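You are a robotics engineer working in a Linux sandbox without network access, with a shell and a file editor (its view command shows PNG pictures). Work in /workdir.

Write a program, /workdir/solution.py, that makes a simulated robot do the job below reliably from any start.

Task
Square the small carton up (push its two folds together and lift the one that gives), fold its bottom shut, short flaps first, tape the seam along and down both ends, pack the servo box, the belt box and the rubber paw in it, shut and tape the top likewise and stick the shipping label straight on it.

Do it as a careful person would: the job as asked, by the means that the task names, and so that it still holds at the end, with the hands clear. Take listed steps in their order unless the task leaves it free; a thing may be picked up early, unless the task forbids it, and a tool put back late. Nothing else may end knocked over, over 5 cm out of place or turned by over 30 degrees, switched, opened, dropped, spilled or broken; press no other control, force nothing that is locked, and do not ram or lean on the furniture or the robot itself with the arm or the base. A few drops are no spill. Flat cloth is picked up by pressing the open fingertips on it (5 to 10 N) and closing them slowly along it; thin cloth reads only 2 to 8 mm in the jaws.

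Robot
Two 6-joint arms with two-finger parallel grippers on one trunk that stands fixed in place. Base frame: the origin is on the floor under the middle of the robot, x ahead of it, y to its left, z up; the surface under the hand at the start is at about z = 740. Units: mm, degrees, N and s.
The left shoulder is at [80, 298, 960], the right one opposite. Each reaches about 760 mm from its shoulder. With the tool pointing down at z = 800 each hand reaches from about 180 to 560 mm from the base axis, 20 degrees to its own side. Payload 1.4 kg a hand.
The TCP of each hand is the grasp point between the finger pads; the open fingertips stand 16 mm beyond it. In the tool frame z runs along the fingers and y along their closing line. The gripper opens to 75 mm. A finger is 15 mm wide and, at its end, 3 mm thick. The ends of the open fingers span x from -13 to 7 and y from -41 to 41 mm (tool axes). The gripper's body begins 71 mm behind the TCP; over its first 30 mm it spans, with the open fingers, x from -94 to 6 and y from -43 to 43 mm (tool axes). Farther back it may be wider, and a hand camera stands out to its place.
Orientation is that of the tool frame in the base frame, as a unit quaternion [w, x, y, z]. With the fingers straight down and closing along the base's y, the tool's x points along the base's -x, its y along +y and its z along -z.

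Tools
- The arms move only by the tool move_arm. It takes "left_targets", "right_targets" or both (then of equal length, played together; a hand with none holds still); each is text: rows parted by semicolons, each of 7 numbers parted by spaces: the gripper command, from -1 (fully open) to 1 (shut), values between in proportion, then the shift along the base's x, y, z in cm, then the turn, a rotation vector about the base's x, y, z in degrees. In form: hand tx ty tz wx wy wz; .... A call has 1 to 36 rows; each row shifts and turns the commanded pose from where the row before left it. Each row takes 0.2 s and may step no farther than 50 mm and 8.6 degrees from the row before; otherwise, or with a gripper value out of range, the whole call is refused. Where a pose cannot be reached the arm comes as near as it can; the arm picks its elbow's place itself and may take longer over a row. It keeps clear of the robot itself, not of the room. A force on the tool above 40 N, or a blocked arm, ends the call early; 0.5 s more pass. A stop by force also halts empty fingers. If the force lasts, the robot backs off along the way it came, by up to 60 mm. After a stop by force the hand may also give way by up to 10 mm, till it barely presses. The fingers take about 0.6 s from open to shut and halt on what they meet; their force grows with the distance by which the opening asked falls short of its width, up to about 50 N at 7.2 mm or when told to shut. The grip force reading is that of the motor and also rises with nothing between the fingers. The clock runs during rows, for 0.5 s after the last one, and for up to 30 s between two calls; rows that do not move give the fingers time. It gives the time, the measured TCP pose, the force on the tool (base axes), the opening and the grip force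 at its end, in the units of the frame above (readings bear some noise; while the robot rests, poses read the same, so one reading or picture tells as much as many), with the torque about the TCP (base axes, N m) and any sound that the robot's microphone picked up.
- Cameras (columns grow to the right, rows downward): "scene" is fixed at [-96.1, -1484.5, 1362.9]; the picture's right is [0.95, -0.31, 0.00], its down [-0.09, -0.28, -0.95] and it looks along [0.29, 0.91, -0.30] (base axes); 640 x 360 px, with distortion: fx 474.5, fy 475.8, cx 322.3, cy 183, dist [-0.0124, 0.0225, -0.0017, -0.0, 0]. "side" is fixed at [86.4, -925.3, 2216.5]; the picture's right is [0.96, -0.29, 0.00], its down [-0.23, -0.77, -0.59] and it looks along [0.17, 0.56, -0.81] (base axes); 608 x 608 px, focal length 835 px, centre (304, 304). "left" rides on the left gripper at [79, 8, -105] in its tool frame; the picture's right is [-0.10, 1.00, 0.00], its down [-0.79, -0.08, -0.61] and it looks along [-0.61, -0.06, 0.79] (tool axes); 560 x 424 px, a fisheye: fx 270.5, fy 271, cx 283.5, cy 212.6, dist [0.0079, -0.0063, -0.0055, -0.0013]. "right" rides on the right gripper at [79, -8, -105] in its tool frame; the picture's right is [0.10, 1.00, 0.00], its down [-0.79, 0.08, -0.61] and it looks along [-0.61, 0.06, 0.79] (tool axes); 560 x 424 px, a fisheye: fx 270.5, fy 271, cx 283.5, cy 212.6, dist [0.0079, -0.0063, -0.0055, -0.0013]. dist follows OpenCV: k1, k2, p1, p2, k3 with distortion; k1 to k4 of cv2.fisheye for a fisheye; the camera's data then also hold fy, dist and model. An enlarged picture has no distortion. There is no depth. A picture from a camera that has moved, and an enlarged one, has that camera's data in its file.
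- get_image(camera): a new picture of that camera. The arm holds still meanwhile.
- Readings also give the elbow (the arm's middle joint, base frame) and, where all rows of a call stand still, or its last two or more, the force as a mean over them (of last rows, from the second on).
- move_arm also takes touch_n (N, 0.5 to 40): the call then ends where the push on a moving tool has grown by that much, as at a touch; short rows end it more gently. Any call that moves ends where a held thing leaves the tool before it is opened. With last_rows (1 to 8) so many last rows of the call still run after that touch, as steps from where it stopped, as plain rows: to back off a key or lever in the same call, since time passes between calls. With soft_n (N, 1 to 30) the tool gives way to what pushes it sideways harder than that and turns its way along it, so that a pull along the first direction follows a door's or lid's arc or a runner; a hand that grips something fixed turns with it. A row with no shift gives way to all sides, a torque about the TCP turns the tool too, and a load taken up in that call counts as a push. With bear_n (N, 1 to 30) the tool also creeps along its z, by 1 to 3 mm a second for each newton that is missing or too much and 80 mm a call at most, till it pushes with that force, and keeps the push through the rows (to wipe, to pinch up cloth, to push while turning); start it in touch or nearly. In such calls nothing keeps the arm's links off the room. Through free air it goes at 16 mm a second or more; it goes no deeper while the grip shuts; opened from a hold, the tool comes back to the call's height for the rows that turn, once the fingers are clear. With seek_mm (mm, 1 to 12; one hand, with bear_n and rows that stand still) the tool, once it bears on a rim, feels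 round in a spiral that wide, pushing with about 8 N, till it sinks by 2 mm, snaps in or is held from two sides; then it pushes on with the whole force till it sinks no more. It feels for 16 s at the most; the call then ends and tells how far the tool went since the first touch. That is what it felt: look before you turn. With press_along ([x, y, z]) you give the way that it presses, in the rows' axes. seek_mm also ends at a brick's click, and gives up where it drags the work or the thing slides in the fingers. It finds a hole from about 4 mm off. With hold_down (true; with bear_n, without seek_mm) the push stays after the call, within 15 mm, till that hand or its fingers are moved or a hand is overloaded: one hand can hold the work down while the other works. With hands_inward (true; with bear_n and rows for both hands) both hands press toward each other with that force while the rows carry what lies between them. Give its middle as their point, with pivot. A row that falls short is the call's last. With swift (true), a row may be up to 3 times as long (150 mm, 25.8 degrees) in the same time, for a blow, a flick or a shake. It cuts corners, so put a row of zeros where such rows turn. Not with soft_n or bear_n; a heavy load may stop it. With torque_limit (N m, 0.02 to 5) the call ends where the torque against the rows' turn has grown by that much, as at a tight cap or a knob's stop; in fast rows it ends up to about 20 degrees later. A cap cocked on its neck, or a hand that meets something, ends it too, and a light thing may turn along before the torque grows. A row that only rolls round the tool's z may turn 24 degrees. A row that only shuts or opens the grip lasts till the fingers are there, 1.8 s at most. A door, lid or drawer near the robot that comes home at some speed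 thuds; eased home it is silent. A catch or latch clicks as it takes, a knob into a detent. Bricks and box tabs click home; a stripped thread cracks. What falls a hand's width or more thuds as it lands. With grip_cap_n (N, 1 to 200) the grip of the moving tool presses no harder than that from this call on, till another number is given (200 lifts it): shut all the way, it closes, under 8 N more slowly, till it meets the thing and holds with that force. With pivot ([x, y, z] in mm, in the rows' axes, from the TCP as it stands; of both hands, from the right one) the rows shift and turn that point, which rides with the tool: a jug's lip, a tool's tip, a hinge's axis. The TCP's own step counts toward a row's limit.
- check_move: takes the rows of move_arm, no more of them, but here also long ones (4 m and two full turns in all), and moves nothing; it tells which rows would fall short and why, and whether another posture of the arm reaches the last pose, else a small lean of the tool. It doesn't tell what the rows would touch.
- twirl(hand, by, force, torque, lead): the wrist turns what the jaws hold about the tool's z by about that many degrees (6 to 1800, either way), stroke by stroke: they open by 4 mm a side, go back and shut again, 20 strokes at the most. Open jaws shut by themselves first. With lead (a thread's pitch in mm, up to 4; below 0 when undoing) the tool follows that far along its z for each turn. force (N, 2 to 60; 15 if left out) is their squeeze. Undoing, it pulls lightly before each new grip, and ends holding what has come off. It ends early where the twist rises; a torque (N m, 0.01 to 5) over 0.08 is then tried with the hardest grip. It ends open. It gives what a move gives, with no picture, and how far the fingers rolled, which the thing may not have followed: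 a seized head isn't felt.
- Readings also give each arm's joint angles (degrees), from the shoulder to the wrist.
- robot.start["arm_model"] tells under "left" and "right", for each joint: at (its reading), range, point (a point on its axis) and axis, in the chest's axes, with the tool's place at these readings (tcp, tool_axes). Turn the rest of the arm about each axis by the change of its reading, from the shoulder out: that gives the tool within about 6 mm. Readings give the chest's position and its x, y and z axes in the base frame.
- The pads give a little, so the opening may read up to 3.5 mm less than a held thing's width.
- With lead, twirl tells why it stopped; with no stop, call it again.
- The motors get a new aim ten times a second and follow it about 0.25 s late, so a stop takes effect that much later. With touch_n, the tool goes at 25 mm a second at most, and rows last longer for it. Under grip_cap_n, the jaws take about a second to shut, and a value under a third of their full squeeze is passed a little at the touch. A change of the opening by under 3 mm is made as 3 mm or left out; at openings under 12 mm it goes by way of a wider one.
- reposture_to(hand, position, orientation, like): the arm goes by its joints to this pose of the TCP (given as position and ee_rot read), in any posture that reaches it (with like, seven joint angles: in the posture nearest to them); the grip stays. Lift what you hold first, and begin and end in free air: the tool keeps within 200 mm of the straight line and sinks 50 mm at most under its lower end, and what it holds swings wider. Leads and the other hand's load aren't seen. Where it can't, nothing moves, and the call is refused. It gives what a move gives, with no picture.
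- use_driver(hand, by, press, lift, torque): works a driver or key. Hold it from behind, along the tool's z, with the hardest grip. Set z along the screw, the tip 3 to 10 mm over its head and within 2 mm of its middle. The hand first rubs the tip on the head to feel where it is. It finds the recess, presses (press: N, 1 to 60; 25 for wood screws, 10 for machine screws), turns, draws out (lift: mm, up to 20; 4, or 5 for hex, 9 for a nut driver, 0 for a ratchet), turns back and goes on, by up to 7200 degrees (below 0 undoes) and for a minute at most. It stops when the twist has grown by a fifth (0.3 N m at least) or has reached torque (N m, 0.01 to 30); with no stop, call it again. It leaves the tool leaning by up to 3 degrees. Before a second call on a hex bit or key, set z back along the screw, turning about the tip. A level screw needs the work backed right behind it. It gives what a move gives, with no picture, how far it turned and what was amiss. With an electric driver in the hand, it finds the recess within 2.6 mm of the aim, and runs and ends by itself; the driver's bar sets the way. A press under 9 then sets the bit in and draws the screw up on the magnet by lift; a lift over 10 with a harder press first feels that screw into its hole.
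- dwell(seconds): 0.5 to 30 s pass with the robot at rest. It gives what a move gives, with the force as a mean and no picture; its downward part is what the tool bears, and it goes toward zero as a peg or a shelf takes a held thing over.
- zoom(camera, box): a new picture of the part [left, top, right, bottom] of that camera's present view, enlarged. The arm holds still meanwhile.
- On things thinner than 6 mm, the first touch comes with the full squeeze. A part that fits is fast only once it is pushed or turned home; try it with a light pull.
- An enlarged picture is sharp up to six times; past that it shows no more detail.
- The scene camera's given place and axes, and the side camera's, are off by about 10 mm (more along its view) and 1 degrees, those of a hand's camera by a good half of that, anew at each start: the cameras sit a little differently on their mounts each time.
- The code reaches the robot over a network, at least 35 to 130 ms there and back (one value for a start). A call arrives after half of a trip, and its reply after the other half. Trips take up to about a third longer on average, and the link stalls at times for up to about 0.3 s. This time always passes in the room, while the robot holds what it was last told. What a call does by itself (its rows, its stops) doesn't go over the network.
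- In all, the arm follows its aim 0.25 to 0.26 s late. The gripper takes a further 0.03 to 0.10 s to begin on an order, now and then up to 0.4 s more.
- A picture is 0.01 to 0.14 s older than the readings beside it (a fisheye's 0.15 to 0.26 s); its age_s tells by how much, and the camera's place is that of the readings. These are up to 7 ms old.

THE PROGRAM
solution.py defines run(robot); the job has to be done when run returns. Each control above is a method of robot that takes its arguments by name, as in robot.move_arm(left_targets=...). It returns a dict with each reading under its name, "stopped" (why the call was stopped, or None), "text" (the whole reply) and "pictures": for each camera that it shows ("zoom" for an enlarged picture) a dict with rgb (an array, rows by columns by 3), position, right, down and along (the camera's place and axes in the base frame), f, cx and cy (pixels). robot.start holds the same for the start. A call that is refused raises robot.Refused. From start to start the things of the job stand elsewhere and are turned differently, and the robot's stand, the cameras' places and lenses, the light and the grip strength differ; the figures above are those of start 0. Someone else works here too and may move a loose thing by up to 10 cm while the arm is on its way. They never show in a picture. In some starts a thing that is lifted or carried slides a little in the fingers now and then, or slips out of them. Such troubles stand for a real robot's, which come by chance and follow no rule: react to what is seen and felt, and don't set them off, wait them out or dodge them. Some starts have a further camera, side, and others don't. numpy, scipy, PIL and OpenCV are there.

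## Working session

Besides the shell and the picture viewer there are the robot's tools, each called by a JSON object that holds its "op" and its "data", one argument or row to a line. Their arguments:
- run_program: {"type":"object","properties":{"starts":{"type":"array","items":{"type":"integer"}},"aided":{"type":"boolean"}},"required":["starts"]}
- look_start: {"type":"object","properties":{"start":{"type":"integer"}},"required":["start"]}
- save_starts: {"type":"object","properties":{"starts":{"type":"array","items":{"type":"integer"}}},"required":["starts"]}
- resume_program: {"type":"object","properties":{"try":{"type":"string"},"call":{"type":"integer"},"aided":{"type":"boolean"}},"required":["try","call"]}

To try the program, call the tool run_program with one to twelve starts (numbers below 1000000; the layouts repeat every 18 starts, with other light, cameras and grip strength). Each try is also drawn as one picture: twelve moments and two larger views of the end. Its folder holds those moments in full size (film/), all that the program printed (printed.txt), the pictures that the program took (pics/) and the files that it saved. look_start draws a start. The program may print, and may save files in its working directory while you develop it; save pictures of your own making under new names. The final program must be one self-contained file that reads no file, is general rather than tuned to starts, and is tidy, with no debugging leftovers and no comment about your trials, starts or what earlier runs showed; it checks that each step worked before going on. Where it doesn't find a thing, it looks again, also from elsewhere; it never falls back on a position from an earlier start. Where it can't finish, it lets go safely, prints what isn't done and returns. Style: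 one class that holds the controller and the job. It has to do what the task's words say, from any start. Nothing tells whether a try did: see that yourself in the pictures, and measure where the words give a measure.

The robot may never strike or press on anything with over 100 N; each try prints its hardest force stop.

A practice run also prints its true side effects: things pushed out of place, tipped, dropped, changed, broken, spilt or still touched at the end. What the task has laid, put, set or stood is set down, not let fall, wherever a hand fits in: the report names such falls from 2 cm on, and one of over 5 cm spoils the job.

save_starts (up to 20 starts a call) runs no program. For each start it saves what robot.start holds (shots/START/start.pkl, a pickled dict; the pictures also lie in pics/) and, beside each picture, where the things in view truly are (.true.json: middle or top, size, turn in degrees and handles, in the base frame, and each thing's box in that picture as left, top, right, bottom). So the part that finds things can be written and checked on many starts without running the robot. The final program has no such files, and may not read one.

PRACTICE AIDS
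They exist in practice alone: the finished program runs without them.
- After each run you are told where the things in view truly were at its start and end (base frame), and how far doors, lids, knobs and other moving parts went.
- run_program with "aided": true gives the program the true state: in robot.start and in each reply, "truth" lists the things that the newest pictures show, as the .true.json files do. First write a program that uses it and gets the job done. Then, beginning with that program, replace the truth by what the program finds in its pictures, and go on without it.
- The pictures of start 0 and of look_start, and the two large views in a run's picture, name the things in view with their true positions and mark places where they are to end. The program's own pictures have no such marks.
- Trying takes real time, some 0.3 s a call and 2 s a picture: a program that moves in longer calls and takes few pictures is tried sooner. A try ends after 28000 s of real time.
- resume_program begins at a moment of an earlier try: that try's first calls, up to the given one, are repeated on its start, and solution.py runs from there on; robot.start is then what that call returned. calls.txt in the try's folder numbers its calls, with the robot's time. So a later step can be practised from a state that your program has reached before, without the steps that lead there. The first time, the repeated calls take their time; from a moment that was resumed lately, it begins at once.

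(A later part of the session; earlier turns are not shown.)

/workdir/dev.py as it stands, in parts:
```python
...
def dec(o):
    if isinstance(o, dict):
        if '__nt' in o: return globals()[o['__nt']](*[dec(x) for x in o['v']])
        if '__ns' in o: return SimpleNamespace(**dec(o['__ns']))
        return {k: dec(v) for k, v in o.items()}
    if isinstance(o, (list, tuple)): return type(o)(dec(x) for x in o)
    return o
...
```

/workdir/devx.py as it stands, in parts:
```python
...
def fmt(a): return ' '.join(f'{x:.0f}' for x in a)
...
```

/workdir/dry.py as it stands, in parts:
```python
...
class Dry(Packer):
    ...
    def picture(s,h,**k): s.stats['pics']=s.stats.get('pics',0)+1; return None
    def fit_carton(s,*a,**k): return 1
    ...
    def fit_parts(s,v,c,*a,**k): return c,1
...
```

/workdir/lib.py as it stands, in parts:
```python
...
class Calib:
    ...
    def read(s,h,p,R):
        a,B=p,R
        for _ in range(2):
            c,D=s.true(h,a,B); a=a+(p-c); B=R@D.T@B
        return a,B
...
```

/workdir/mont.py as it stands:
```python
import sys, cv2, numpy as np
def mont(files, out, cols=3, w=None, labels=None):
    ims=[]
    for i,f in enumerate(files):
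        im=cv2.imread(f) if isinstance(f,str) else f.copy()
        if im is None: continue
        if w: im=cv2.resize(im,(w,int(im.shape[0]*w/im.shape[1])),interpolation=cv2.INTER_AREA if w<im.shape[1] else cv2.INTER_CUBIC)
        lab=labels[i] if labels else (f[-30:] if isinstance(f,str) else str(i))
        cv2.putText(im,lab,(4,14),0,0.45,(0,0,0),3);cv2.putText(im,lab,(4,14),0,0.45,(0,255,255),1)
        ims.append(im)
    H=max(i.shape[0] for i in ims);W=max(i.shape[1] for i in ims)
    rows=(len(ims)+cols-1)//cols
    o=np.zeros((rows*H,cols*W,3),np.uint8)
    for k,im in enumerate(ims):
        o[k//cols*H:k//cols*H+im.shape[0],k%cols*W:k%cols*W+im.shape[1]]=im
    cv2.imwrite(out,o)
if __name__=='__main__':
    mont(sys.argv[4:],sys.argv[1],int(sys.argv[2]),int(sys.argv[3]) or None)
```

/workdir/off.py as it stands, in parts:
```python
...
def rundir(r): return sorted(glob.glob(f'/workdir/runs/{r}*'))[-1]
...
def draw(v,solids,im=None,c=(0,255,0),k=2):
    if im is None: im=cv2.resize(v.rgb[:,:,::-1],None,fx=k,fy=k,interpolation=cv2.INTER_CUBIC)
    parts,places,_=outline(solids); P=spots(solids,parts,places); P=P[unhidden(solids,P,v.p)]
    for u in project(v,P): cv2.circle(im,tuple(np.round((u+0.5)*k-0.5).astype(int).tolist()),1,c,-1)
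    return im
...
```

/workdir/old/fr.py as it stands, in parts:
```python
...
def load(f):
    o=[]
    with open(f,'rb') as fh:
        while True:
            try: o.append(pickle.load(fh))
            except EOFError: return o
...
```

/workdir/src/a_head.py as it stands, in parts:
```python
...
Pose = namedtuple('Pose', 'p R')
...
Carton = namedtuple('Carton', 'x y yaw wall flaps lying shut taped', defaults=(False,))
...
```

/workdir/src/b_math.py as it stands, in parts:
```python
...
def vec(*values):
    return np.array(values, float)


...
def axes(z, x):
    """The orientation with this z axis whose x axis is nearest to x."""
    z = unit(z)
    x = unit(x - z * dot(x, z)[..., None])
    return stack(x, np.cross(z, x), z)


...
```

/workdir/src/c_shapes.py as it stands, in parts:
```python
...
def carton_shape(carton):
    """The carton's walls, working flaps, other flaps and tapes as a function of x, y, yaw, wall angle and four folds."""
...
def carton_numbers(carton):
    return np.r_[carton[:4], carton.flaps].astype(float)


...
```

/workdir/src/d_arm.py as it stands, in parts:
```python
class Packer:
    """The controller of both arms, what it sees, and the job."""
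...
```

{"op": "run_program", "data": {
  "starts": [120,121],
  "aided": true
}}

```text
start 120: the program ran to its end; ended at 1178 s after 504 calls; force stops 0; side effects: none; picture: runs/093_start120/film.png
truly, at the start (base frame, mm): servo box middle [426.0, 326.0, 764.0], turned -92.0 degrees; small carton inside top [462.0, -74.0, 818.0], turned -90.0 degrees; belt box middle [503.0, 267.0, 761.0], turned -97.0 degrees; rubber paw middle [419.0, 222.0, 764.0], turned 85.0 degrees; shipping label middle [645.0, 190.0, 815.0], turned -92.0 degrees; small carton left bottom flap middle [422.0, -39.0, 748.0], turned to 0.0 degrees (shut 90.0, open 0.0); small carton front bottom flap middle [418.0, -74.0, 742.0], turned to 0.0 degrees (shut 90.0, open 0.0); small carton back bottom flap middle [417.0, -224.0, 751.0], turned to 0.0 degrees (shut 90.0, open 0.0); small carton left wall middle [504.0, -39.0, 748.0], turned to 2.0 degrees (shut 90.0, open 0.0); order board middle [459.0, 270.0, 744.0], turned -95.0 degrees; small carton right bottom flap middle [421.0, -259.0, 744.0], turned to -0.0 degrees (shut 90.0, open 0.0); small carton back wall middle [504.0, -224.0, 751.0], turned to 178.0 degrees (shut 90.0, open 0.0); small carton left top flap middle [587.0, -39.0, 748.0], turned to 0.0 degrees (shut 90.0, open 0.0); small carton right wall middle [504.0, -259.0, 744.0], turned to 2.0 degrees (shut 90.0, open 0.0); small carton front top flap middle [590.0, -74.0, 742.0], turned to 0.0 degrees (shut 90.0, open 0.0); small carton back top flap middle [590.0, -224.0, 751.0], turned to 0.0 degrees (shut 90.0, open 0.0)
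truly, at the end (base frame, mm): small carton middle [480.0, -138.0, 790.0], turned -134.0 degrees; servo box middle [426.0, 326.0, 764.0], turned -92.0 degrees; small carton inside top [425.0, -85.0, 748.0], turned -134.0 degrees; belt box middle [503.0, 267.0, 761.0], turned -97.0 degrees; rubber paw middle [419.0, 222.0, 764.0], turned 85.0 degrees; shipping label middle [645.0, 190.0, 815.0], turned -92.0 degrees; small carton right top flap middle [346.0, -169.0, 872.0], turned to -0.3 degrees (shut 90.0, open 0.0); small carton back top flap middle [366.0, -37.0, 876.0], turned to 1.2 degrees (shut 90.0, open 0.0); small carton front top flap middle [480.0, -138.0, 876.0], turned to 0.6 degrees (shut 90.0, open 0.0); small carton left top flap middle [500.0, -6.0, 872.0], turned to 0.0 degrees (shut 90.0, open 0.0); small carton right wall middle [346.0, -168.0, 790.0], turned to 87.8 degrees (shut 90.0, open 0.0); small carton back wall middle [365.0, -36.0, 790.0], turned to 92.2 degrees (shut 90.0, open 0.0); small carton left wall middle [500.0, -6.0, 790.0], turned to 87.8 degrees (shut 90.0, open 0.0); small carton right bottom flap middle [371.0, -140.0, 749.0], turned to 95.2 degrees (shut 90.0, open 0.0); small carton back bottom flap middle [393.0, -63.0, 742.0], turned to 90.1 degrees (shut 90.0, open 0.0); small carton left bottom flap middle [475.0, -35.0, 750.0], turned to 96.0 degrees (shut 90.0, open 0.0)
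truly, parts that move: small carton left bottom flap turns from 90 (shut) to 0 (open) degrees: 0 at the start, 0 to 169.6 on the way, 96 at the end; small carton front bottom flap turns from 90 (shut) to 0 (open) degrees: 0 at the start, -18.5 to 90.6 on the way, 90.4 at the end; small carton back bottom flap turns from 90 (shut) to 0 (open) degrees: 0 at the start, -15 to 90.5 on the way, 90.1 at the end; small carton left wall turns from 90 (shut) to 0 (open) degrees: 2 at the start, 2 to 135 on the way, 87.8 at the end; small carton right bottom flap turns from 90 (shut) to 0 (open) degrees: -0 at the start, -1.5 to 168.2 on the way, 95.2 at the end; small carton back wall turns from 90 (shut) to 0 (open) degrees: 178 at the start, 45 to 178 on the way, 92.2 at the end; small carton left top flap turns from 90 (shut) to 0 (open) degrees: 0 at the start, 0 to 0 on the way, 0 at the end; small carton right wall turns from 90 (shut) to 0 (open) degrees: 2 at the start, 2 to 135 on the way, 87.8 at the end
The carton is packed, taped and labelled.

start 121: the program ran to its end; ended at 981 s after 422 calls; force stops 0; side effects: none; picture: runs/093_start121/film.png
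truly, at the start (base frame, mm): small carton middle [450.0, -66.0, 742.0], turned -80.0 degrees; servo box middle [404.0, 185.0, 764.0], turned 78.0 degrees; small carton inside top [408.0, -73.0, 818.0], turned -80.0 degrees; belt box middle [338.0, 256.0, 761.0], turned 73.0 degrees; rubber paw middle [429.0, 286.0, 764.0], turned -105.0 degrees; shipping label middle [559.0, 215.0, 815.0], turned -64.0 degrees; small carton left bottom flap middle [363.0, -45.0, 748.0], turned to 0.0 degrees (shut 90.0, open 0.0); small carton front bottom flap middle [365.0, -81.0, 742.0], turned to 0.0 degrees (shut 90.0, open 0.0); small carton left wall middle [444.0, -31.0, 748.0], turned to 2.0 degrees (shut 90.0, open 0.0); shop rag middle [83.0, 772.0, 961.0], its own corners [[193.0, 658.0, 961.0], [199.0, 876.0, 961.0], [-21.0, 882.0, 961.0], [-27.0, 664.0, 961.0]], 100% lying open; small carton back bottom flap middle [391.0, -228.0, 751.0], turned to 0.0 degrees (shut 90.0, open 0.0); small carton right bottom flap middle [401.0, -262.0, 744.0], turned to -0.0 degrees (shut 90.0, open 0.0); small carton left top flap middle [525.0, -17.0, 748.0], turned to 0.0 degrees (shut 90.0, open 0.0); small carton back wall middle [476.0, -214.0, 751.0], turned to 178.0 degrees (shut 90.0, open 0.0); small carton front top flap middle [535.0, -51.0, 742.0], turned to 0.0 degrees (shut 90.0, open 0.0); top tool chest drawer middle [-100.0, 617.0, 872.0], slid to 0.0 (shut 0.0, open 375.0)
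truly, at the end (base frame, mm): small carton middle [492.0, -101.0, 790.0], turned -128.0 degrees; servo box middle [404.0, 185.0, 764.0], turned 78.0 degrees; small carton inside top [432.0, -54.0, 748.0], turned -128.0 degrees; belt box middle [338.0, 256.0, 761.0], turned 73.0 degrees; rubber paw middle [429.0, 286.0, 764.0], turned -105.0 degrees; shipping label middle [559.0, 215.0, 815.0], turned -64.0 degrees; small carton right top flap middle [361.0, -144.0, 872.0], turned to -0.5 degrees (shut 90.0, open 0.0); small carton back top flap middle [368.0, -12.0, 876.0], turned to 1.2 degrees (shut 90.0, open 0.0); small carton left top flap middle [499.0, 31.0, 872.0], turned to 0.6 degrees (shut 90.0, open 0.0); small carton front top flap middle [492.0, -101.0, 876.0], turned to 0.8 degrees (shut 90.0, open 0.0); small carton right wall middle [361.0, -144.0, 790.0], turned to 87.4 degrees (shut 90.0, open 0.0); small carton back wall middle [368.0, -11.0, 790.0], turned to 92.6 degrees (shut 90.0, open 0.0); small carton left wall middle [499.0, 32.0, 790.0], turned to 87.4 degrees (shut 90.0, open 0.0); small carton right bottom flap middle [383.0, -113.0, 749.0], turned to 95.4 degrees (shut 90.0, open 0.0); small carton back bottom flap middle [398.0, -35.0, 742.0], turned to 90.2 degrees (shut 90.0, open 0.0); small carton left bottom flap middle [477.0, 1.0, 750.0], turned to 96.8 degrees (shut 90.0, open 0.0)
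truly, parts that move: small carton left bottom flap turns from 90 (shut) to 0 (open) degrees: 0 at the start, 0 to 169.9 on the way, 96.8 at the end; small carton front bottom flap turns from 90 (shut) to 0 (open) degrees: 0 at the start, -20.2 to 90.6 on the way, 90.4 at the end; small carton left wall turns from 90 (shut) to 0 (open) degrees: 2 at the start, 2 to 135 on the way, 87.4 at the end; small carton back bottom flap turns from 90 (shut) to 0 (open) degrees: 0 at the start, -13.2 to 90.5 on the way, 90.2 at the end; small carton right bottom flap turns from 90 (shut) to 0 (open) degrees: -0 at the start, -0.4 to 169.7 on the way, 95.4 at the end; small carton left top flap turns from 90 (shut) to 0 (open) degrees: 0 at the start, 0 to 0.8 on the way, 0.6 at the end; small carton back wall turns from 90 (shut) to 0 (open) degrees: 178 at the start, 45 to 178 on the way, 92.6 at the end; small carton front top flap turns from 90 (shut) to 0 (open) degrees: 0 at the start, -0.7 to 5.1 on the way, 0.8 at the end
The carton is packed, taped and labelled.
```

```bash
cd /workdir; for s in 120 121; do echo; sed -n '/== 8/,$p' runs/093_start$s/notes.txt | cut -c1-170; done; awk '$1>=400 && $1<=470' runs/093_start120/moves.txt | grep clasp | cut -c1-200
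```

```text
== 8 tape the bottom call 288 t 700.8 cpu 143
300   carton 0.30 guess 422 -74 -31 87 90 90 90 90 fit 422 -72 -31 88 91 92 90 90 true 433 -78 -32 87 99 98 90 90 z 864 2.7s
302   gun True 396 -593 29 0 ([391.0, -590.0, 769.0], 28.0, 0)
313   in hand [10.8  0.   1.7] [ 0.  -0.7  0. ] False
362   gun True 408 -585 29 0 ([405.0, -586.0, 769.0], 29.0, 0)
366   carton 0.31 guess 422 -72 -31 88 90 90 90 90 fit 421 -69 -30 87 90 90 90 90 true 432 -75 -31 87 99 98 90 90 z 864 2.0s
366   carton 0.31 guess 421 -69 -30 87 90 90 90 90 fit 421 -70 -30 87 92 89 89 89 true 432 -75 -31 87 99 98 90 90 z 864 2.3s
366   tape seen False False
379   carton 0.27 guess 421 -70 -30 87 90 90 90 90 fit 430 -65 -31 84 86 89 88 74 true 437 -70 -32 88 99 98 90 90 z 864 6.8s
381   gun True 409 -588 29 0 ([405.0, -586.0, 769.0], 29.0, 0)
391   in hand [ 1.8  0.  -2.2] [ 0.  -3.6  0. ] False
442   gun True 416 -583 29 0 ([412.0, -583.0, 769.0], 28.0, 0)
446   carton 0.37 guess 430 -65 -31 84 90 90 90 90 fit 430 -58 -28 87 90 90 90 90 true 441 -63 -29 88 99 98 90 90 z 864 1.1s
450   tape seen True True
451 s8 wall 88 b 99 98 90 90 t 0 0 0 2 [401.0, -129.0, 864.0] -29.0 90
== 9 tip the carton over call 451 t 1051.4 cpu 172
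468   carton 0.21 guess 425 -70 -44 87 90 90 90 90 fit 422 -68 -43 88 90 90 90 90 true 430 -74 -43 88 99 98 90 90 z 864 13.1s
488   carton 0.28 guess 458 -31 -44 92 0 0 0 0 fit 460 -28 -44 91 -1 -4 -5 6 true 472 -33 -45 92 0 -0 1 0 z 895 3.4s
489 s9 wall 88 b 98 97 90 90 t 0 0 0 1 [470.0, -31.0, 895.0] -45.0 180
== 10 stand it on its bottom call 489 t 1139.3 cpu 190
503   carton 0.28 guess 417 -82 -132 91 -1 -4 -5 6 fit 412 -84 -133 92 -2 -0 2 -1 true 423 -87 -134 92 0 -0 1 1 z 790 4.8s
504 s10 wall 88 b 96 95 90 90 t 0 0 1 1 [480.0, -138.0, 790.0] -134.0 90
end call 504 t 1172.1 cpu 195

== 8 tape the bottom call 283 t 694.2 cpu 157
297   carton 0.33 guess 431 -69 -31 88 90 90 90 90 fit 436 -72 -31 87 90 90 91 93 true 448 -50 -27 87 100 98 91 90 z 864 2.6s
299   gun True 353 -598 25 0 ([393.0, -574.0, 769.0], 28.0, 0)
309   in hand [ 2.3 -0.  -2.1] [ 0.  -1.1  0. ] False
359   gun True 363 -594 27 0 ([404.0, -573.0, 769.0], 30.0, 0)
363   carton 0.35 guess 436 -72 -31 87 90 90 90 90 fit 437 -63 -27 87 90 90 90 90 true 453 -43 -24 87 100 98 90 90 z 864 0.7s
367   tape seen True True
368 s8 wall 87 b 100 98 90 90 t 1 0 1 1 [419.0, -112.0, 864.0] -24.0 90
== 9 tip the carton over call 368 t 871.2 cpu 169
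385   carton 0.34 guess 425 -70 -44 87 90 90 90 90 fit 417 -62 -47 88 90 90 90 90 true 432 -43 -43 87 100 98 90 90 z 864 1.1s
405   carton 0.30 guess 462 -35 -48 92 0 0 0 0 fit 461 -32 -49 92 1 -2 -5 2 true 474 -10 -45 93 1 -0 0 1 z 895 2.4s
406 s9 wall 87 b 99 97 90 90 t 1 0 1 0 [472.0, -8.0, 895.0] -45.0 180
== 10 stand it on its bottom call 406 t 946.3 cpu 173
421   carton 0.25 guess 417 -82 -132 92 1 -2 -5 2 fit 413 -78 -132 92 -0 -1 1 1 true 429 -57 -128 93 1 -0 1 1 z 790 3.9s
422 s10 wall 87 b 97 95 90 90 t 1 0 1 1 [492.0, -101.0, 790.0] -128.0 90
end call 422 t 976.8 cpu 178
455 clasp | l at 315 3 899 miss 2 0 -5 lag 1 0 -4 0 0 0 F 0 -0 2 w 74.8 | r at 545 -123 899 miss -2 4 -5 lag -1 3 -4 0 0 0 F 2 -1 1 w 74.8 
456 clasp | l at 322 4 888 miss 3 -5 5 lag 3 -2 -1 0 0 0 F -3 2 -0 w 74.8 | r at 539 -118 894 miss -3 3 -1 lag -3 4 -4 0 0 0 F 8 -1 4 w 74.8 
457 clasp | l at 331 -2 894 miss -0 -2 -1 lag 3 -3 -2 0 0 0 F -4 2 1 w 75.1 | r at 525 -110 893 miss 5 -1 1 lag -2 5 -4 0 0 0 F 8 -3 2 w 75.1 
458 clasp | l at 330 -2 897 miss -0 -2 5 lag 2 -4 1 0 0 0 F -5 2 -2 w 75.1 | r at 526 -109 898 miss 5 -2 4 lag -2 5 -2 0 0 0 F -5 -2 -2 w 75.1 
459 clasp | l at 332 0 897 miss 2 1 6 lag 3 -3 4 0 0 0 F -3 1 -1 w 75.1 | r at 521 -118 896 miss 2 -7 7 lag -4 3 2 0 0 0 F 8 -2 0 w 75.1 
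460 clasp | l at 337 4 901 miss 2 1 1 lag 3 -2 5 0 0 0 F -5 3 -2 w 75.1 | r at 512 -134 897 miss 3 -4 5 lag -4 2 4 0 0 0 F 4 -2 -2 w 75.1 
461 clasp | l at 341 9 902 miss 2 -0 1 lag 4 -2 5 0 0 0 F -3 3 -1 w 75.1 | r at 504 -145 900 miss 3 -3 2 lag -4 2 5 0 0 0 F 7 -3 -0 w 75.1 
462 clasp | l at 342 9 900 miss 1 -0 -6 lag 4 -2 2 0 0 0 F -3 2 1 w 75.1 | r at 505 -146 894 miss 3 -3 -1 lag -4 2 5 0 0 0 F 10 -4 0 w 75.1 
463 clasp | l at 331 20 892 miss 0 -1 2 lag 1 -1 2 0 0 0 F 2 -4 0 w 74.8 | r at 516 -161 896 miss 2 1 -3 lag 0 2 -0 0 0 0 F -1 1 -1 w 74.8 
464 clasp | l at 324 27 943 miss 0 -1 5 lag 1 -1 2 0 0 0 F 1 0 -2 w 74.8 | r at 524 -167 938 miss 1 1 11 lag 0 2 -0 0 0 0 F -6 1 -3 w 74.8 
```

```bash
cd /workdir && cat runs/092_start120/pics/423_left.json; echo; cat > t52.py <<'E'
"""rebuild views of a final run from its pictures, with the calibration of a dev run of the same start"""
exec(open('off.py').read())
def state(run,k='end'): return dec(pickle.load(open(rundir(run)+f'/state_{k}.pk','rb')))
class Fake:
    Refused=Exception
    def __init__(s,start): s.start=start
def packer(run,k='end'):
    st=state(run,k); P=Packer(Fake(st['reading'])); P.__dict__.update({a:b for a,b in st.items() if a[0]!='_'}); return P
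def cam(d,name):
    j=json.load(open(f'{d}/pics/{name}.json')); return j
def tool_of(P,hand,j):
    m=P.mount[hand]; C=axes(vec(*j['along']),vec(*j['right'])); R=C@m.R.T; return Pose(vec(*j['position'])-R@m.p,R)
def views_of(P,d,names,width=0):
    js={n.split('_')[1]:cam(d,n) for n in names}; out=[]
    for hand,j in js.items():
        t=tool_of(P,hand,j); x,y,z,w=Rotation.from_matrix(t.R).as_quat(); P.reading[f'{hand}_position']=t.p; P.reading[f'{hand}_ee_rot']=[w,x,y,z]; P.reading[f'{hand}_width']=width
    for n in names:
        hand=n.split('_')[1]; j=dict(cam(d,n)); j['rgb']=cv2.imread(f'{d}/pics/{n}.png')[:,:,::-1].copy()
        for k in ('position','along','right'): j[k]=vec(*j[k])
        P.robot.get_image=lambda camera,j=j:{'pictures':{camera:j}}
        out.append(P.picture(hand))
    return out
if __name__=='__main__':
    P=packer('093_start120','9'); d='runs/092_start120'; ims=[]
    for names,guess in ((['401_left','402_right'],Carton(422,-72,-31,88,np.full(4,90.),False,False,True)),(['423_left','424_right'],Carton(425,-70,-44,88,np.full(4,90.),False,False,True)),(['445_left','446_right'],Carton(458,-31,-44,92,np.zeros(4),True,True))):
        V=views_of(P,d,names); P.carton=guess; t=time.time(); sc=P.fit_carton(V); print(names,round(sc,2),fmt(carton_numbers(P.carton)),P.carton[5:],time.time()-t)
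        for v in V: ims.append(draw(v,carton_shape(P.carton)(carton_numbers(P.carton)),k=1.5))
        if guess.lying:
            for c in (guess,last): 
                f,s=P.fit_parts(V,c); print('   ',fmt(carton_numbers(f)),f[5:],round(s,2))
        last=P.carton
    mont(ims,'v/a.png',2)
E
python3 t52.py
```

```text
{"position": [270.4, 82.0, 1165.7], "right": [-0.7389, 0.3771, -0.5584], "down": [0.3588, 0.9217, 0.1478], "along": [0.5704, -0.0912, -0.8163], "f": 270.5, "cx": 283.5, "cy": 212.6, "fy": 271.0, "dist": [0.0079, -0.0063, -0.0055, -0.0013], "model": "fisheye", "age_s": 0.169}
['401_left', '402_right'] 0.35 421 -74 -33 87 90 90 90 90 (False, False, True) 1.5613157749176025
['423_left', '424_right'] 0.23 418 -75 -43 88 90 90 90 90 (False, False, True) 16.471181392669678
['445_left', '446_right'] 0.22 443 -18 -34 88 -6 9 8 6 (True, True, False) 16.201138973236084
    445 -19 -34 89 -1 10 7 6 (True, True, False) 0.22
    421 -43 -35 89 90 90 90 90 (False, False, True) 0.24
```

View /workdir/v/a.png

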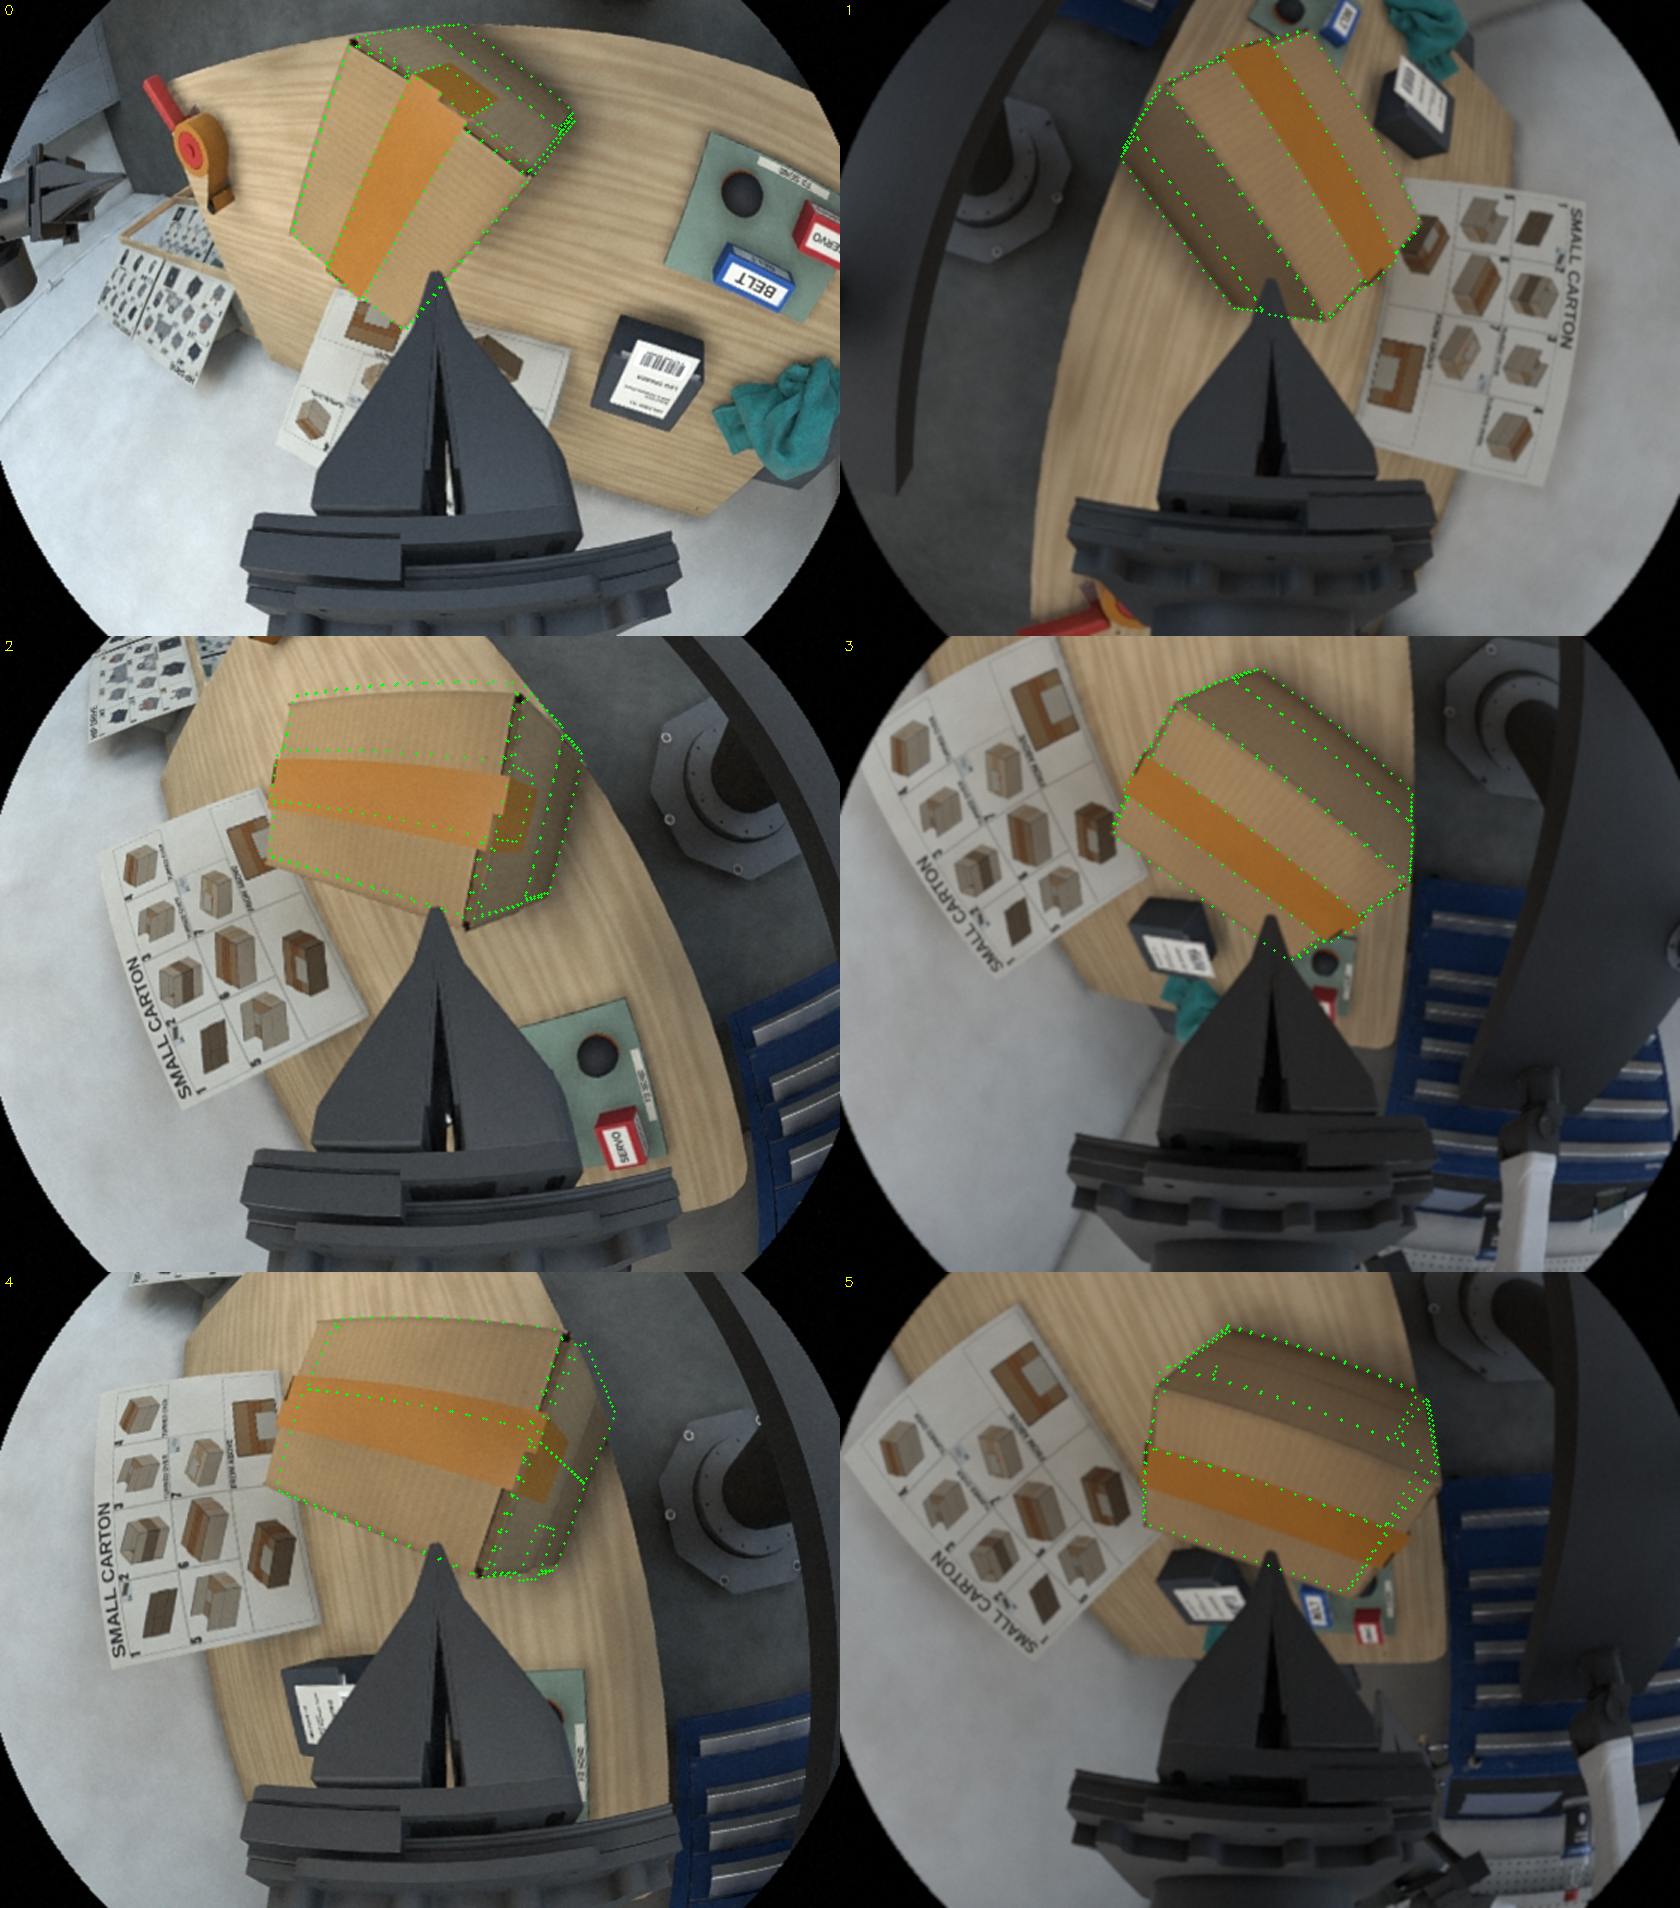

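```bash
cd /workdir && awk '$1>=308 && $1<=358' runs/093_start120/moves.txt | cut -c1-200; cd runs/093_start120/pics; ls | grep png | tr '\n' ' ' | cut -c600-
```

```text
308 take_gun | r at 367 -627 764 miss -1 1 -2 lag -1 3 -5 0 1 0 F -1 -1 3 w 62.6 
310 once | r at 418 -471 868 miss -0 -2 14 lag -1 3 -5 0 1 0 F -0 0 -5 w 21.8 
314 run_tape | r at 543 -150 872 miss 2 1 5 lag 1 1 3 -0 -0 0 F 4 -1 -2 w 21.8 
315 run_tape | r at 537 -145 876 miss -0 2 1 lag 1 2 4 0 -1 -0 F 3 -1 -4 w 21.8 
316 run_tape | r at 532 -141 877 miss -0 1 -0 lag 1 2 4 -0 -1 -0 F 6 -2 -1 w 21.8 
317 stick | r at 529 -140 875 miss -5 5 1 lag 1 3 4 0 -0 0 F 6 -3 -3 w 21.8 
318 stick | r at 527 -139 876 miss -3 4 1 lag 2 3 5 0 0 0 F 4 -3 -4 w 21.8 rip
319 run_tape | r at 527 -136 888 miss -5 2 -2 lag 1 3 4 0 0 1 F 3 -3 -7 w 21.8 
320 run_tape | r at 526 -136 896 miss -5 2 -1 lag 1 3 3 0 0 1 F 4 -3 -6 w 21.8 rip
321 run_tape | r at 528 -136 904 miss -6 1 -3 lag 1 2 2 0 1 1 F 2 -3 -6 w 21.8 
322 run_tape | r at 523 -135 916 miss -1 1 -8 lag 1 2 2 0 1 1 F -2 -0 -4 w 21.8 rip
323 run_tape | r at 517 -130 934 miss 1 -2 -7 lag 1 2 4 0 1 1 F -4 0 -8 w 21.8 
324 run_tape | r at 490 -117 927 miss 13 -6 1 lag 5 0 4 0 -0 0 F 0 -0 -4 w 21.8 
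325 run_tape | r at 489 -117 919 miss 13 -5 3 lag 11 -2 4 -0 -2 -0 F 1 -1 4 w 21.8 rip
326 run_tape | r at 480 -109 919 miss 6 -2 3 lag 14 -3 4 -1 -3 -0 F 0 -1 3 w 21.8 rip
327 withdraw | l at 382 -49 931 miss 1 -1 7 lag 0 0 0 0 0 0 F -1 1 -2 w 29.9 
328 hold_flap | l at 400 9 941 miss 1 -2 -1 lag 0 0 0 0 0 0 F -6 1 -2 w 0.0 
329 hold_flap | l at 401 8 931 miss -0 -1 -5 lag -0 -0 -2 0 0 0 F 1 -1 1 w 0.0 
330 hold_flap | l at 398 10 916 miss 3 -3 1 lag 1 -2 -2 0 0 0 F 0 1 10 w 0.0 
331 hold_flap | l at 397 10 914 miss 3 -3 3 lag 3 -3 -1 0 0 0 F -1 0 14 w 0.0 
332 run_tape | r at 463 -99 919 miss 1 0 4 lag 15 -3 4 -1 -3 -0 F 2 -0 6 w 21.8 rip
333 run_tape | r at 450 -89 919 miss -9 6 4 lag 10 0 4 -0 -2 -0 F 1 -2 6 w 21.8 rip
334 run_tape | r at 419 -62 920 miss -4 -6 3 lag 8 -3 4 -1 -2 -0 F 3 -0 7 w 21.8 
335 run_tape | r at 390 -45 921 miss -1 -5 2 lag 8 -5 4 -1 -2 -1 F 2 -1 5 w 21.8 
336 run_tape | r at 365 -31 921 miss -2 -4 1 lag 7 -7 4 -1 -2 -1 F -1 -2 5 w 21.8 snap
337 run_tape | r at 350 -24 922 miss -4 1 1 lag 5 -7 4 -1 -1 -1 F 2 -3 4 w 21.8 
338 run_tape | r at 339 -18 922 miss -2 0 1 lag 4 -7 4 -1 -1 -1 F 0 -3 4 w 21.8 
339 run_tape | r at 332 -14 927 miss 2 -2 -0 lag 1 2 4 -1 -1 -1 F -0 -3 -6 w 21.8 
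340 run_tape | r at 310 3 927 miss 2 -5 -0 lag 2 0 4 -1 -1 -1 F 1 -2 -3 w 21.8 
341 run_tape | r at 310 0 902 miss 1 -1 -2 lag 2 0 3 -1 -1 -1 F -1 -1 -2 w 21.8 
342 run_tape | r at 311 -4 897 miss 3 0 2 lag 3 0 4 -1 -1 -1 F -1 1 -3 w 21.8 
343 stick | r at 322 -15 896 miss -3 8 1 lag 4 3 4 0 -0 0 F -2 5 -4 w 21.8 
344 stick | r at 324 -15 898 miss -5 9 -0 lag 5 5 4 1 -0 1 F -4 4 -3 w 21.8 rip
345 run_tape | r at 325 -12 885 miss -6 6 -1 lag 6 5 4 1 -0 1 F -4 4 -2 w 21.8 
346 run_tape | r at 325 -11 872 miss -7 5 -0 lag 6 6 4 1 -0 1 F -5 5 -2 w 21.8 
347 run_tape | r at 326 -8 870 miss -7 2 2 lag 5 5 5 1 0 1 F -1 2 -6 w 21.8 
348 run_tape | r at 326 -9 873 miss -7 2 -1 lag 5 4 4 1 0 1 F -3 2 -7 w 21.8 snap
349 run_tape | r at 305 8 879 miss -3 -4 -4 lag 5 4 4 1 0 1 F 0 -2 -4 w 21.8 
350 withdraw | l at 397 33 994 miss 2 -1 6 lag 0 0 0 0 0 0 F -4 1 -3 w 0.0 
352 run_tape | r at 300 13 959 miss -4 -4 1 lag 5 4 4 1 0 1 F 0 0 -7 w 21.8 
355 bring_gun_back | r at 420 -479 836 miss -1 6 -4 lag -1 5 -4 1 0 -0 F 0 -1 -3 w 21.8 
356 bring_gun_back | r at 419 -476 833 miss -0 3 -1 lag -2 7 -4 1 1 -0 F -0 -0 -3 w 21.8 
357 bring_gun_back | r at 366 -624 786 miss 0 -2 1 lag -1 5 -4 1 1 -0 F -2 3 -4 w 21.8 
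358 lay_gun | r at 371 -625 766 miss -5 -1 -4 lag -1 5 -4 1 1 -0 F -1 1 0 w 21.8 
om.png 212_left.png 213_right.png 235_left.png 236_right.png 261_left.png 262_right.png 263_zoom.png 279_left.png 280_right.png 302_left.png 303_right.png 326_left.png 327_right.png 328_zoom.png 339_right.png 341_right.png 343_right.png 355_right.png 406_right.png 409_left.png 410_right.png 422_right.png 424_right.png 426_right.png 437_right.png 490_right.png 493_left.png 494_right.png 496_left.png 498_right.png 499_zoom.png 516_left.png 517_right.png 537_left.png 538_right.png 539_zoom.png 552_left.png 553_right.png 554_zoom.png 
```

```bash
cd /workdir && cat t42.py; python3 t42.py 089 093 086 087 | cut -c1-200
```

```text
import sys,glob,re
for d in sorted(sum([glob.glob(f'runs/{a}_*') for a in sys.argv[1:]],[])):
    out=[];cur=None;last=-99
    for l in open(d+'/moves.txt'):
        w=l.split()
        if w[1] in('run_tape','stick'):
            if int(w[0])-last>15: cur=[];out.append(cur)
            last=int(w[0]); h=l.split(' w ')[-1].split(None,1); h=h[1] if len(h)>1 else ''
            cur.append(('|' if w[1]=='stick' else '')+(''.join(x.strip()[0] for x in h.split(',')).replace('s','S') if h.strip() else '.'))
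    for c in out: print(d[-11:],' '.join(c[3:]))
86_start100 |. |r . r . . . . r . r r r r r r r . . . . |. |r . r . . S . .
86_start100 |. |r . r . . . . r . r r r r r r r . . . . |. |r . r . . S . .
086_start74 |. |r . r . . . . r r r r rr r r r r . . . . |. |. |r r r . . S . .
086_start74 |. |r . r . . . . r r r r rr r r r r . . . . |. |. |r r r . . S . .
086_start80 |. |r . r . r . . r r r r rr r r r r . . . . |. |. |r r . r . S . .
086_start80 |. |r . r . . . . r r r r rr r r r r . . . . |. |. |r r r . . S . .
086_start85 |. |r . r . r . . r r r r rr r r r r . . . . |. |. |r . r . . . S . .
086_start85 |. |r r . r . . . r r r r rr r r r r . . . . |. |. |r . r . . S . .
086_start85 |. |r . r . . . . r r r r r rr r r r . . . . |r . rSr . . S . .
086_start86 |. |r . r . . . . r r r r rr r r r r . . . . |. |r . r . S . .
086_start86 |. |r . r . . . . r r r r r r r r r . . . . |. |r . r . . S . .
086_start93 |. |r . r . . . . r r r r r r r r r . . . . |. |r . r . . S . .
086_start93 |. |r . r . r . . r r r r rr r r r r . . . . |r r r . . S . .
086_start93 |. |r . r r . . . r . rr r rr r r r r . . . . |. |r . r . . S . .
086_start93 |. |r . r . . . . r r r r r r r r r . . . . |. |r . r . . S . .
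086_start97 |. |r . r . . . . r r r r r r r r r . . . . |. |r r r . . S . .
086_start97 |. |r . r . . . . r . rr r r r r r r . . . . |. |r r r . . S . .
086_start99 |. |r . r . . . . r r r r r r r r r . . . . |. |r . r . S . .
086_start99 |. |r . . r . . . r r r r rr r r r r . . . . |. |r . r Sr . .
87_start101 |. |r . r . . . . r r r r r r r r r . . . . |. |r . r . . S . .
87_start101 |. |r . r . . . . r r r r r r r r r . . . . |. |r . r Sr . .
87_start103 |. |r . r . . . r r r r r r r r r r . . . . |. |r . r . . S . .
87_start103 |. |r . . r . . . r r r r r rr r r r . . . . |. |r . rSr . . S . .
087_start69 |. |r . r . . . . r r r r r r r r r . . . . |. |. |r r r . S . .
087_start69 |. |r . r . . . . r r r r . . Sr r . . . . . |. |r r r . S . .
087_start69 |r . r . . . . r r r r r r r r r . . . . |. |r . r . . S . .
087_start85 |. |r . r . r . . r r r r rr r r r r . . . . |. |r . r . . S . .
087_start85 |. |r . . r . . . r r r r r rr r r r . . . . |. |r . r Sr . .
087_start86 |. |r . r r . . . r r r r r r r r r . . . . |. |r . r . . S . .
087_start86 |. |r . r . . . . r r r r rr r r r r . . . . |. |r . r . . S . .
087_start87 |. |r . r . . . . r r r r r r r r r . . . . |. |r . r . . S . .
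087_start87 |. |r . r . . . . r r r r rr r r r r . . . . |. |r . r . . S . .
087_start93 |. |r . r . . . . r r r r rr r r r r . . . . |. |r r r . . S . .
087_start93 |. |r . r . . . . r r r r r r r r r . . . . |. |r . r . . S . .
89_start102 |. |r . r . . . . r . rr r rr r r r r . . . . |. |r r r . . S . .
89_start102 |. |r r r . . . . r . rr r rr r r r . r . . . |. |r . r . . S . .
89_start106 |. |r . . r . . . r r . rr r r r r r . . . . |. |r . r . . S . .
89_start106 |. |r r . r . . . r r r r rr r r r r . . . . |. |r . r . . S . .
89_start107 |. |r . r . . . . r . r r rr r r r r . . . . |. |r r . r . S . .
89_start107 |. |r . r . . . . r . rr r r r r r r . . . . |. |r r r . . S . .
89_start108 |. |r . r . . . . r r r r rr r r r r . . . . |. |r r . . . S . .
89_start108 |. |r r r . . . . r . r rr r r r r r . . . . |. |r . r . . S . .
89_start109 |. |r . r . . . . r r r r rr r r r r . . . . |. |r r r . S . .
89_start109 |. |r . r . . . . r r r r r r r r r . . . . |. |r r r . . S . .
89_start110 |. |r . r . . . . r r r r rr r r r r . . . . |. |. |r r r . . S . .
89_start110 |. |r . r . . . . r r r r r r r r r . . . . |. |r r r . . S . .
89_start112 |. |r . r . . . . r r r r rr r r r r . . . . |. |r . r . S . .
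89_start112 |. |r r r . . . r r . rr r rr r r r r . . . . |. |r . r . . S . .
89_start113 |. |r r . . . . . rr . r r . . S . . . . . . |. |. |r . r . . S . .
89_start113 |. |r . r . r . . r r r r r r r rr . . . . . |. |. |r . r . S . .
89_start113 |. |r . r . . . . r . r r r r r r . . . . . |. |r . rSr . S . .
89_start114 |. |r . r . . . . r r r r rr r r r r . . . . |. |r r r . . S . .
89_start114 |. |r . r . . . . r r r r r r r r r . . . . |. |r . r . . S . .
89_start115 |. |r . r . . . . r r r r rr r r r r . . . . |. |r . r . . S . .
89_start115 |. |r . r . . . . r r r r r r r r r . . . . |. |r r r . . S . .
93_start120 |. |r . r . r . . r r r r . . S . . . . . . |. |r . . . S . .
93_start120 |. |r . r . r . . r r r r r r r r r . . . . |. |r . . . . S . .
93_start121 |. |r . r . . . . r r r r rr r rr r r . . . . |. |r . r . . S . .
```

```bash
cd /workdir && grep -H "TROUBLE" runs/0[7-9]*/notes.txt | grep -i "lost\|slid\|left the" | cut -c6-230 | tail -50; ls -d runs/0[7-9]* | wc -l; grep -H "gun True" runs/0[7-9]*/notes.txt | awk '$7!=0' | cut -c6-150 | head -30
```

```text
072_start18/notes.txt:750   TROUBLE a move ended early: the right hand has lost what it held ['once', 'run_rows']
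072_start22/notes.txt:498   TROUBLE a move ended early: the left hand has lost what it held ['put_in', 'take_item', 'run_rows']
072_start22/notes.txt:783   TROUBLE a move ended early: the right hand has lost what it held ['travel', 'follow', 'run_rows']
072_start29/notes.txt:309   TROUBLE a move ended early: the right hand has lost what it held ['travel', 'follow', 'run_rows']
074_start23/notes.txt:74   TROUBLE a move ended early: the right hand has lost what it held ['drops', 'drop', 'run_rows']
080_start36/notes.txt:434   TROUBLE a move ended early: the left hand has lost what it held ['put_in', 'take_item', 'run_rows']
080_start39/notes.txt:441   TROUBLE a move ended early: the left hand has lost what it held ['put_in', 'take_item', 'run_rows']
080_start47/notes.txt:337   TROUBLE a move ended early: the right hand has lost what it held ['once', 'bring_gun_back', 'run_rows']
085_start88/notes.txt:362   TROUBLE the tape gun has slid in the jaws ['run_tape', 'gun_in_hand', 'gun_in_hand']
085_start88/notes.txt:402   TROUBLE the tape gun has slid in the jaws ['run_tape', 'gun_in_hand', 'gun_in_hand']
087_start101/notes.txt:752   TROUBLE a move ended early: the right hand has lost what it held ['once', 'bring_gun_back', 'run_rows']
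087_start86/notes.txt:303   TROUBLE a move ended early: the right hand has lost what it held ['travel', 'follow', 'run_rows']
087_start87/notes.txt:494   TROUBLE a move ended early: the left hand has lost what it held ['put_in', 'take_item', 'run_rows']
087_start93/notes.txt:324   TROUBLE the tape gun has slid in the jaws ['run_tape', 'gun_in_hand', 'gun_in_hand']
087_start93/notes.txt:409   TROUBLE a move ended early: the right hand has lost what it held ['travel', 'follow', 'run_rows']
089_start102/notes.txt:555   TROUBLE a move ended early: the left hand has lost what it held ['travel', 'follow', 'run_rows']
144
070_start24/notes.txt:42   gun True 448 -448 -5 ([442.0, -453.0, 769.0], -6.0, 0)
070_start25/notes.txt:42   gun True 527 -393 -20 ([529.0, -406.0, 769.0], -22.0, 0)
070_start28/notes.txt:42   gun True 455 -438 18 ([438.0, -453.0, 769.0], 16.0, 0)
070_start31/notes.txt:42   gun True 421 -471 11 ([459.0, -442.0, 769.0], 14.0, 0)
070_start33/notes.txt:42   gun True 462 -451 14 ([467.0, -449.0, 769.0], 14.0, 0)
070_start35/notes.txt:42   gun True 494 -362 9 ([493.0, -357.0, 769.0], 9.0, 0)
071_start25/notes.txt:42   gun True 528 -394 -20 None
071_start33/notes.txt:42   gun True 463 -449 14 None
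071_start43/notes.txt:42   gun True 529 -394 -20 None
072_start18/notes.txt:42   gun True 395 -502 9 ([402.0, -502.0, 769.0], 8.0, 0)
072_start18/notes.txt:50   gun True 395 -502 9 ([402.0, -502.0, 769.0], 8.0, 0)
072_start18/notes.txt:60   gun True 452 -567 34 ([457.0, -570.0, 769.0], 34.0, 0)
072_start18/notes.txt:289   gun True 455 -569 34 ([457.0, -570.0, 769.0], 34.0, 0)
072_start18/notes.txt:344   gun True 459 -567 33 ([462.0, -570.0, 769.0], 34.0, 0)
072_start18/notes.txt:740   gun True 460 -569 34 ([462.0, -570.0, 769.0], 34.0, 0)
072_start18/notes.txt:755   gun True 467 -607 45 ([469.0, -609.0, 769.0], 45.0, 0)
072_start18/notes.txt:763   gun True 467 -607 45 ([469.0, -609.0, 769.0], 45.0, 0)
072_start18/notes.txt:767   gun True 468 -605 46 ([469.0, -609.0, 769.0], 45.0, 0)
072_start18/notes.txt:771   gun True 468 -605 46 ([469.0, -609.0, 769.0], 45.0, 0)
072_start18/notes.txt:775   gun True 468 -605 45 ([469.0, -609.0, 769.0], 45.0, 0)
072_start18/notes.txt:779   gun True 468 -605 46 ([469.0, -609.0, 769.0], 45.0, 0)
072_start18/notes.txt:783   gun True 467 -608 45 ([469.0, -609.0, 769.0], 45.0, 0)
072_start18/notes.txt:791   gun True 466 -607 45 ([469.0, -609.0, 769.0], 45.0, 0)
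072_start18/notes.txt:795   gun True 468 -605 46 ([469.0, -609.0, 769.0], 45.0, 0)
072_start18/notes.txt:799   gun True 468 -605 46 ([469.0, -609.0, 769.0], 45.0, 0)
072_start18/notes.txt:803   gun True 467 -608 45 ([469.0, -609.0, 769.0], 45.0, 0)
072_start18/notes.txt:807   gun True 467 -608 45 ([469.0, -609.0, 769.0], 45.0, 0)
072_start18/notes.txt:811   gun True 467 -607 45 ([469.0, -609.0, 769.0], 45.0, 0)
072_start18/notes.txt:819   gun True 466 -608 46 ([469.0, -609.0, 769.0], 45.0, 0)
072_start18/notes.txt:823   gun True 469 -605 46 ([469.0, -609.0, 769.0], 45.0, 0)
```

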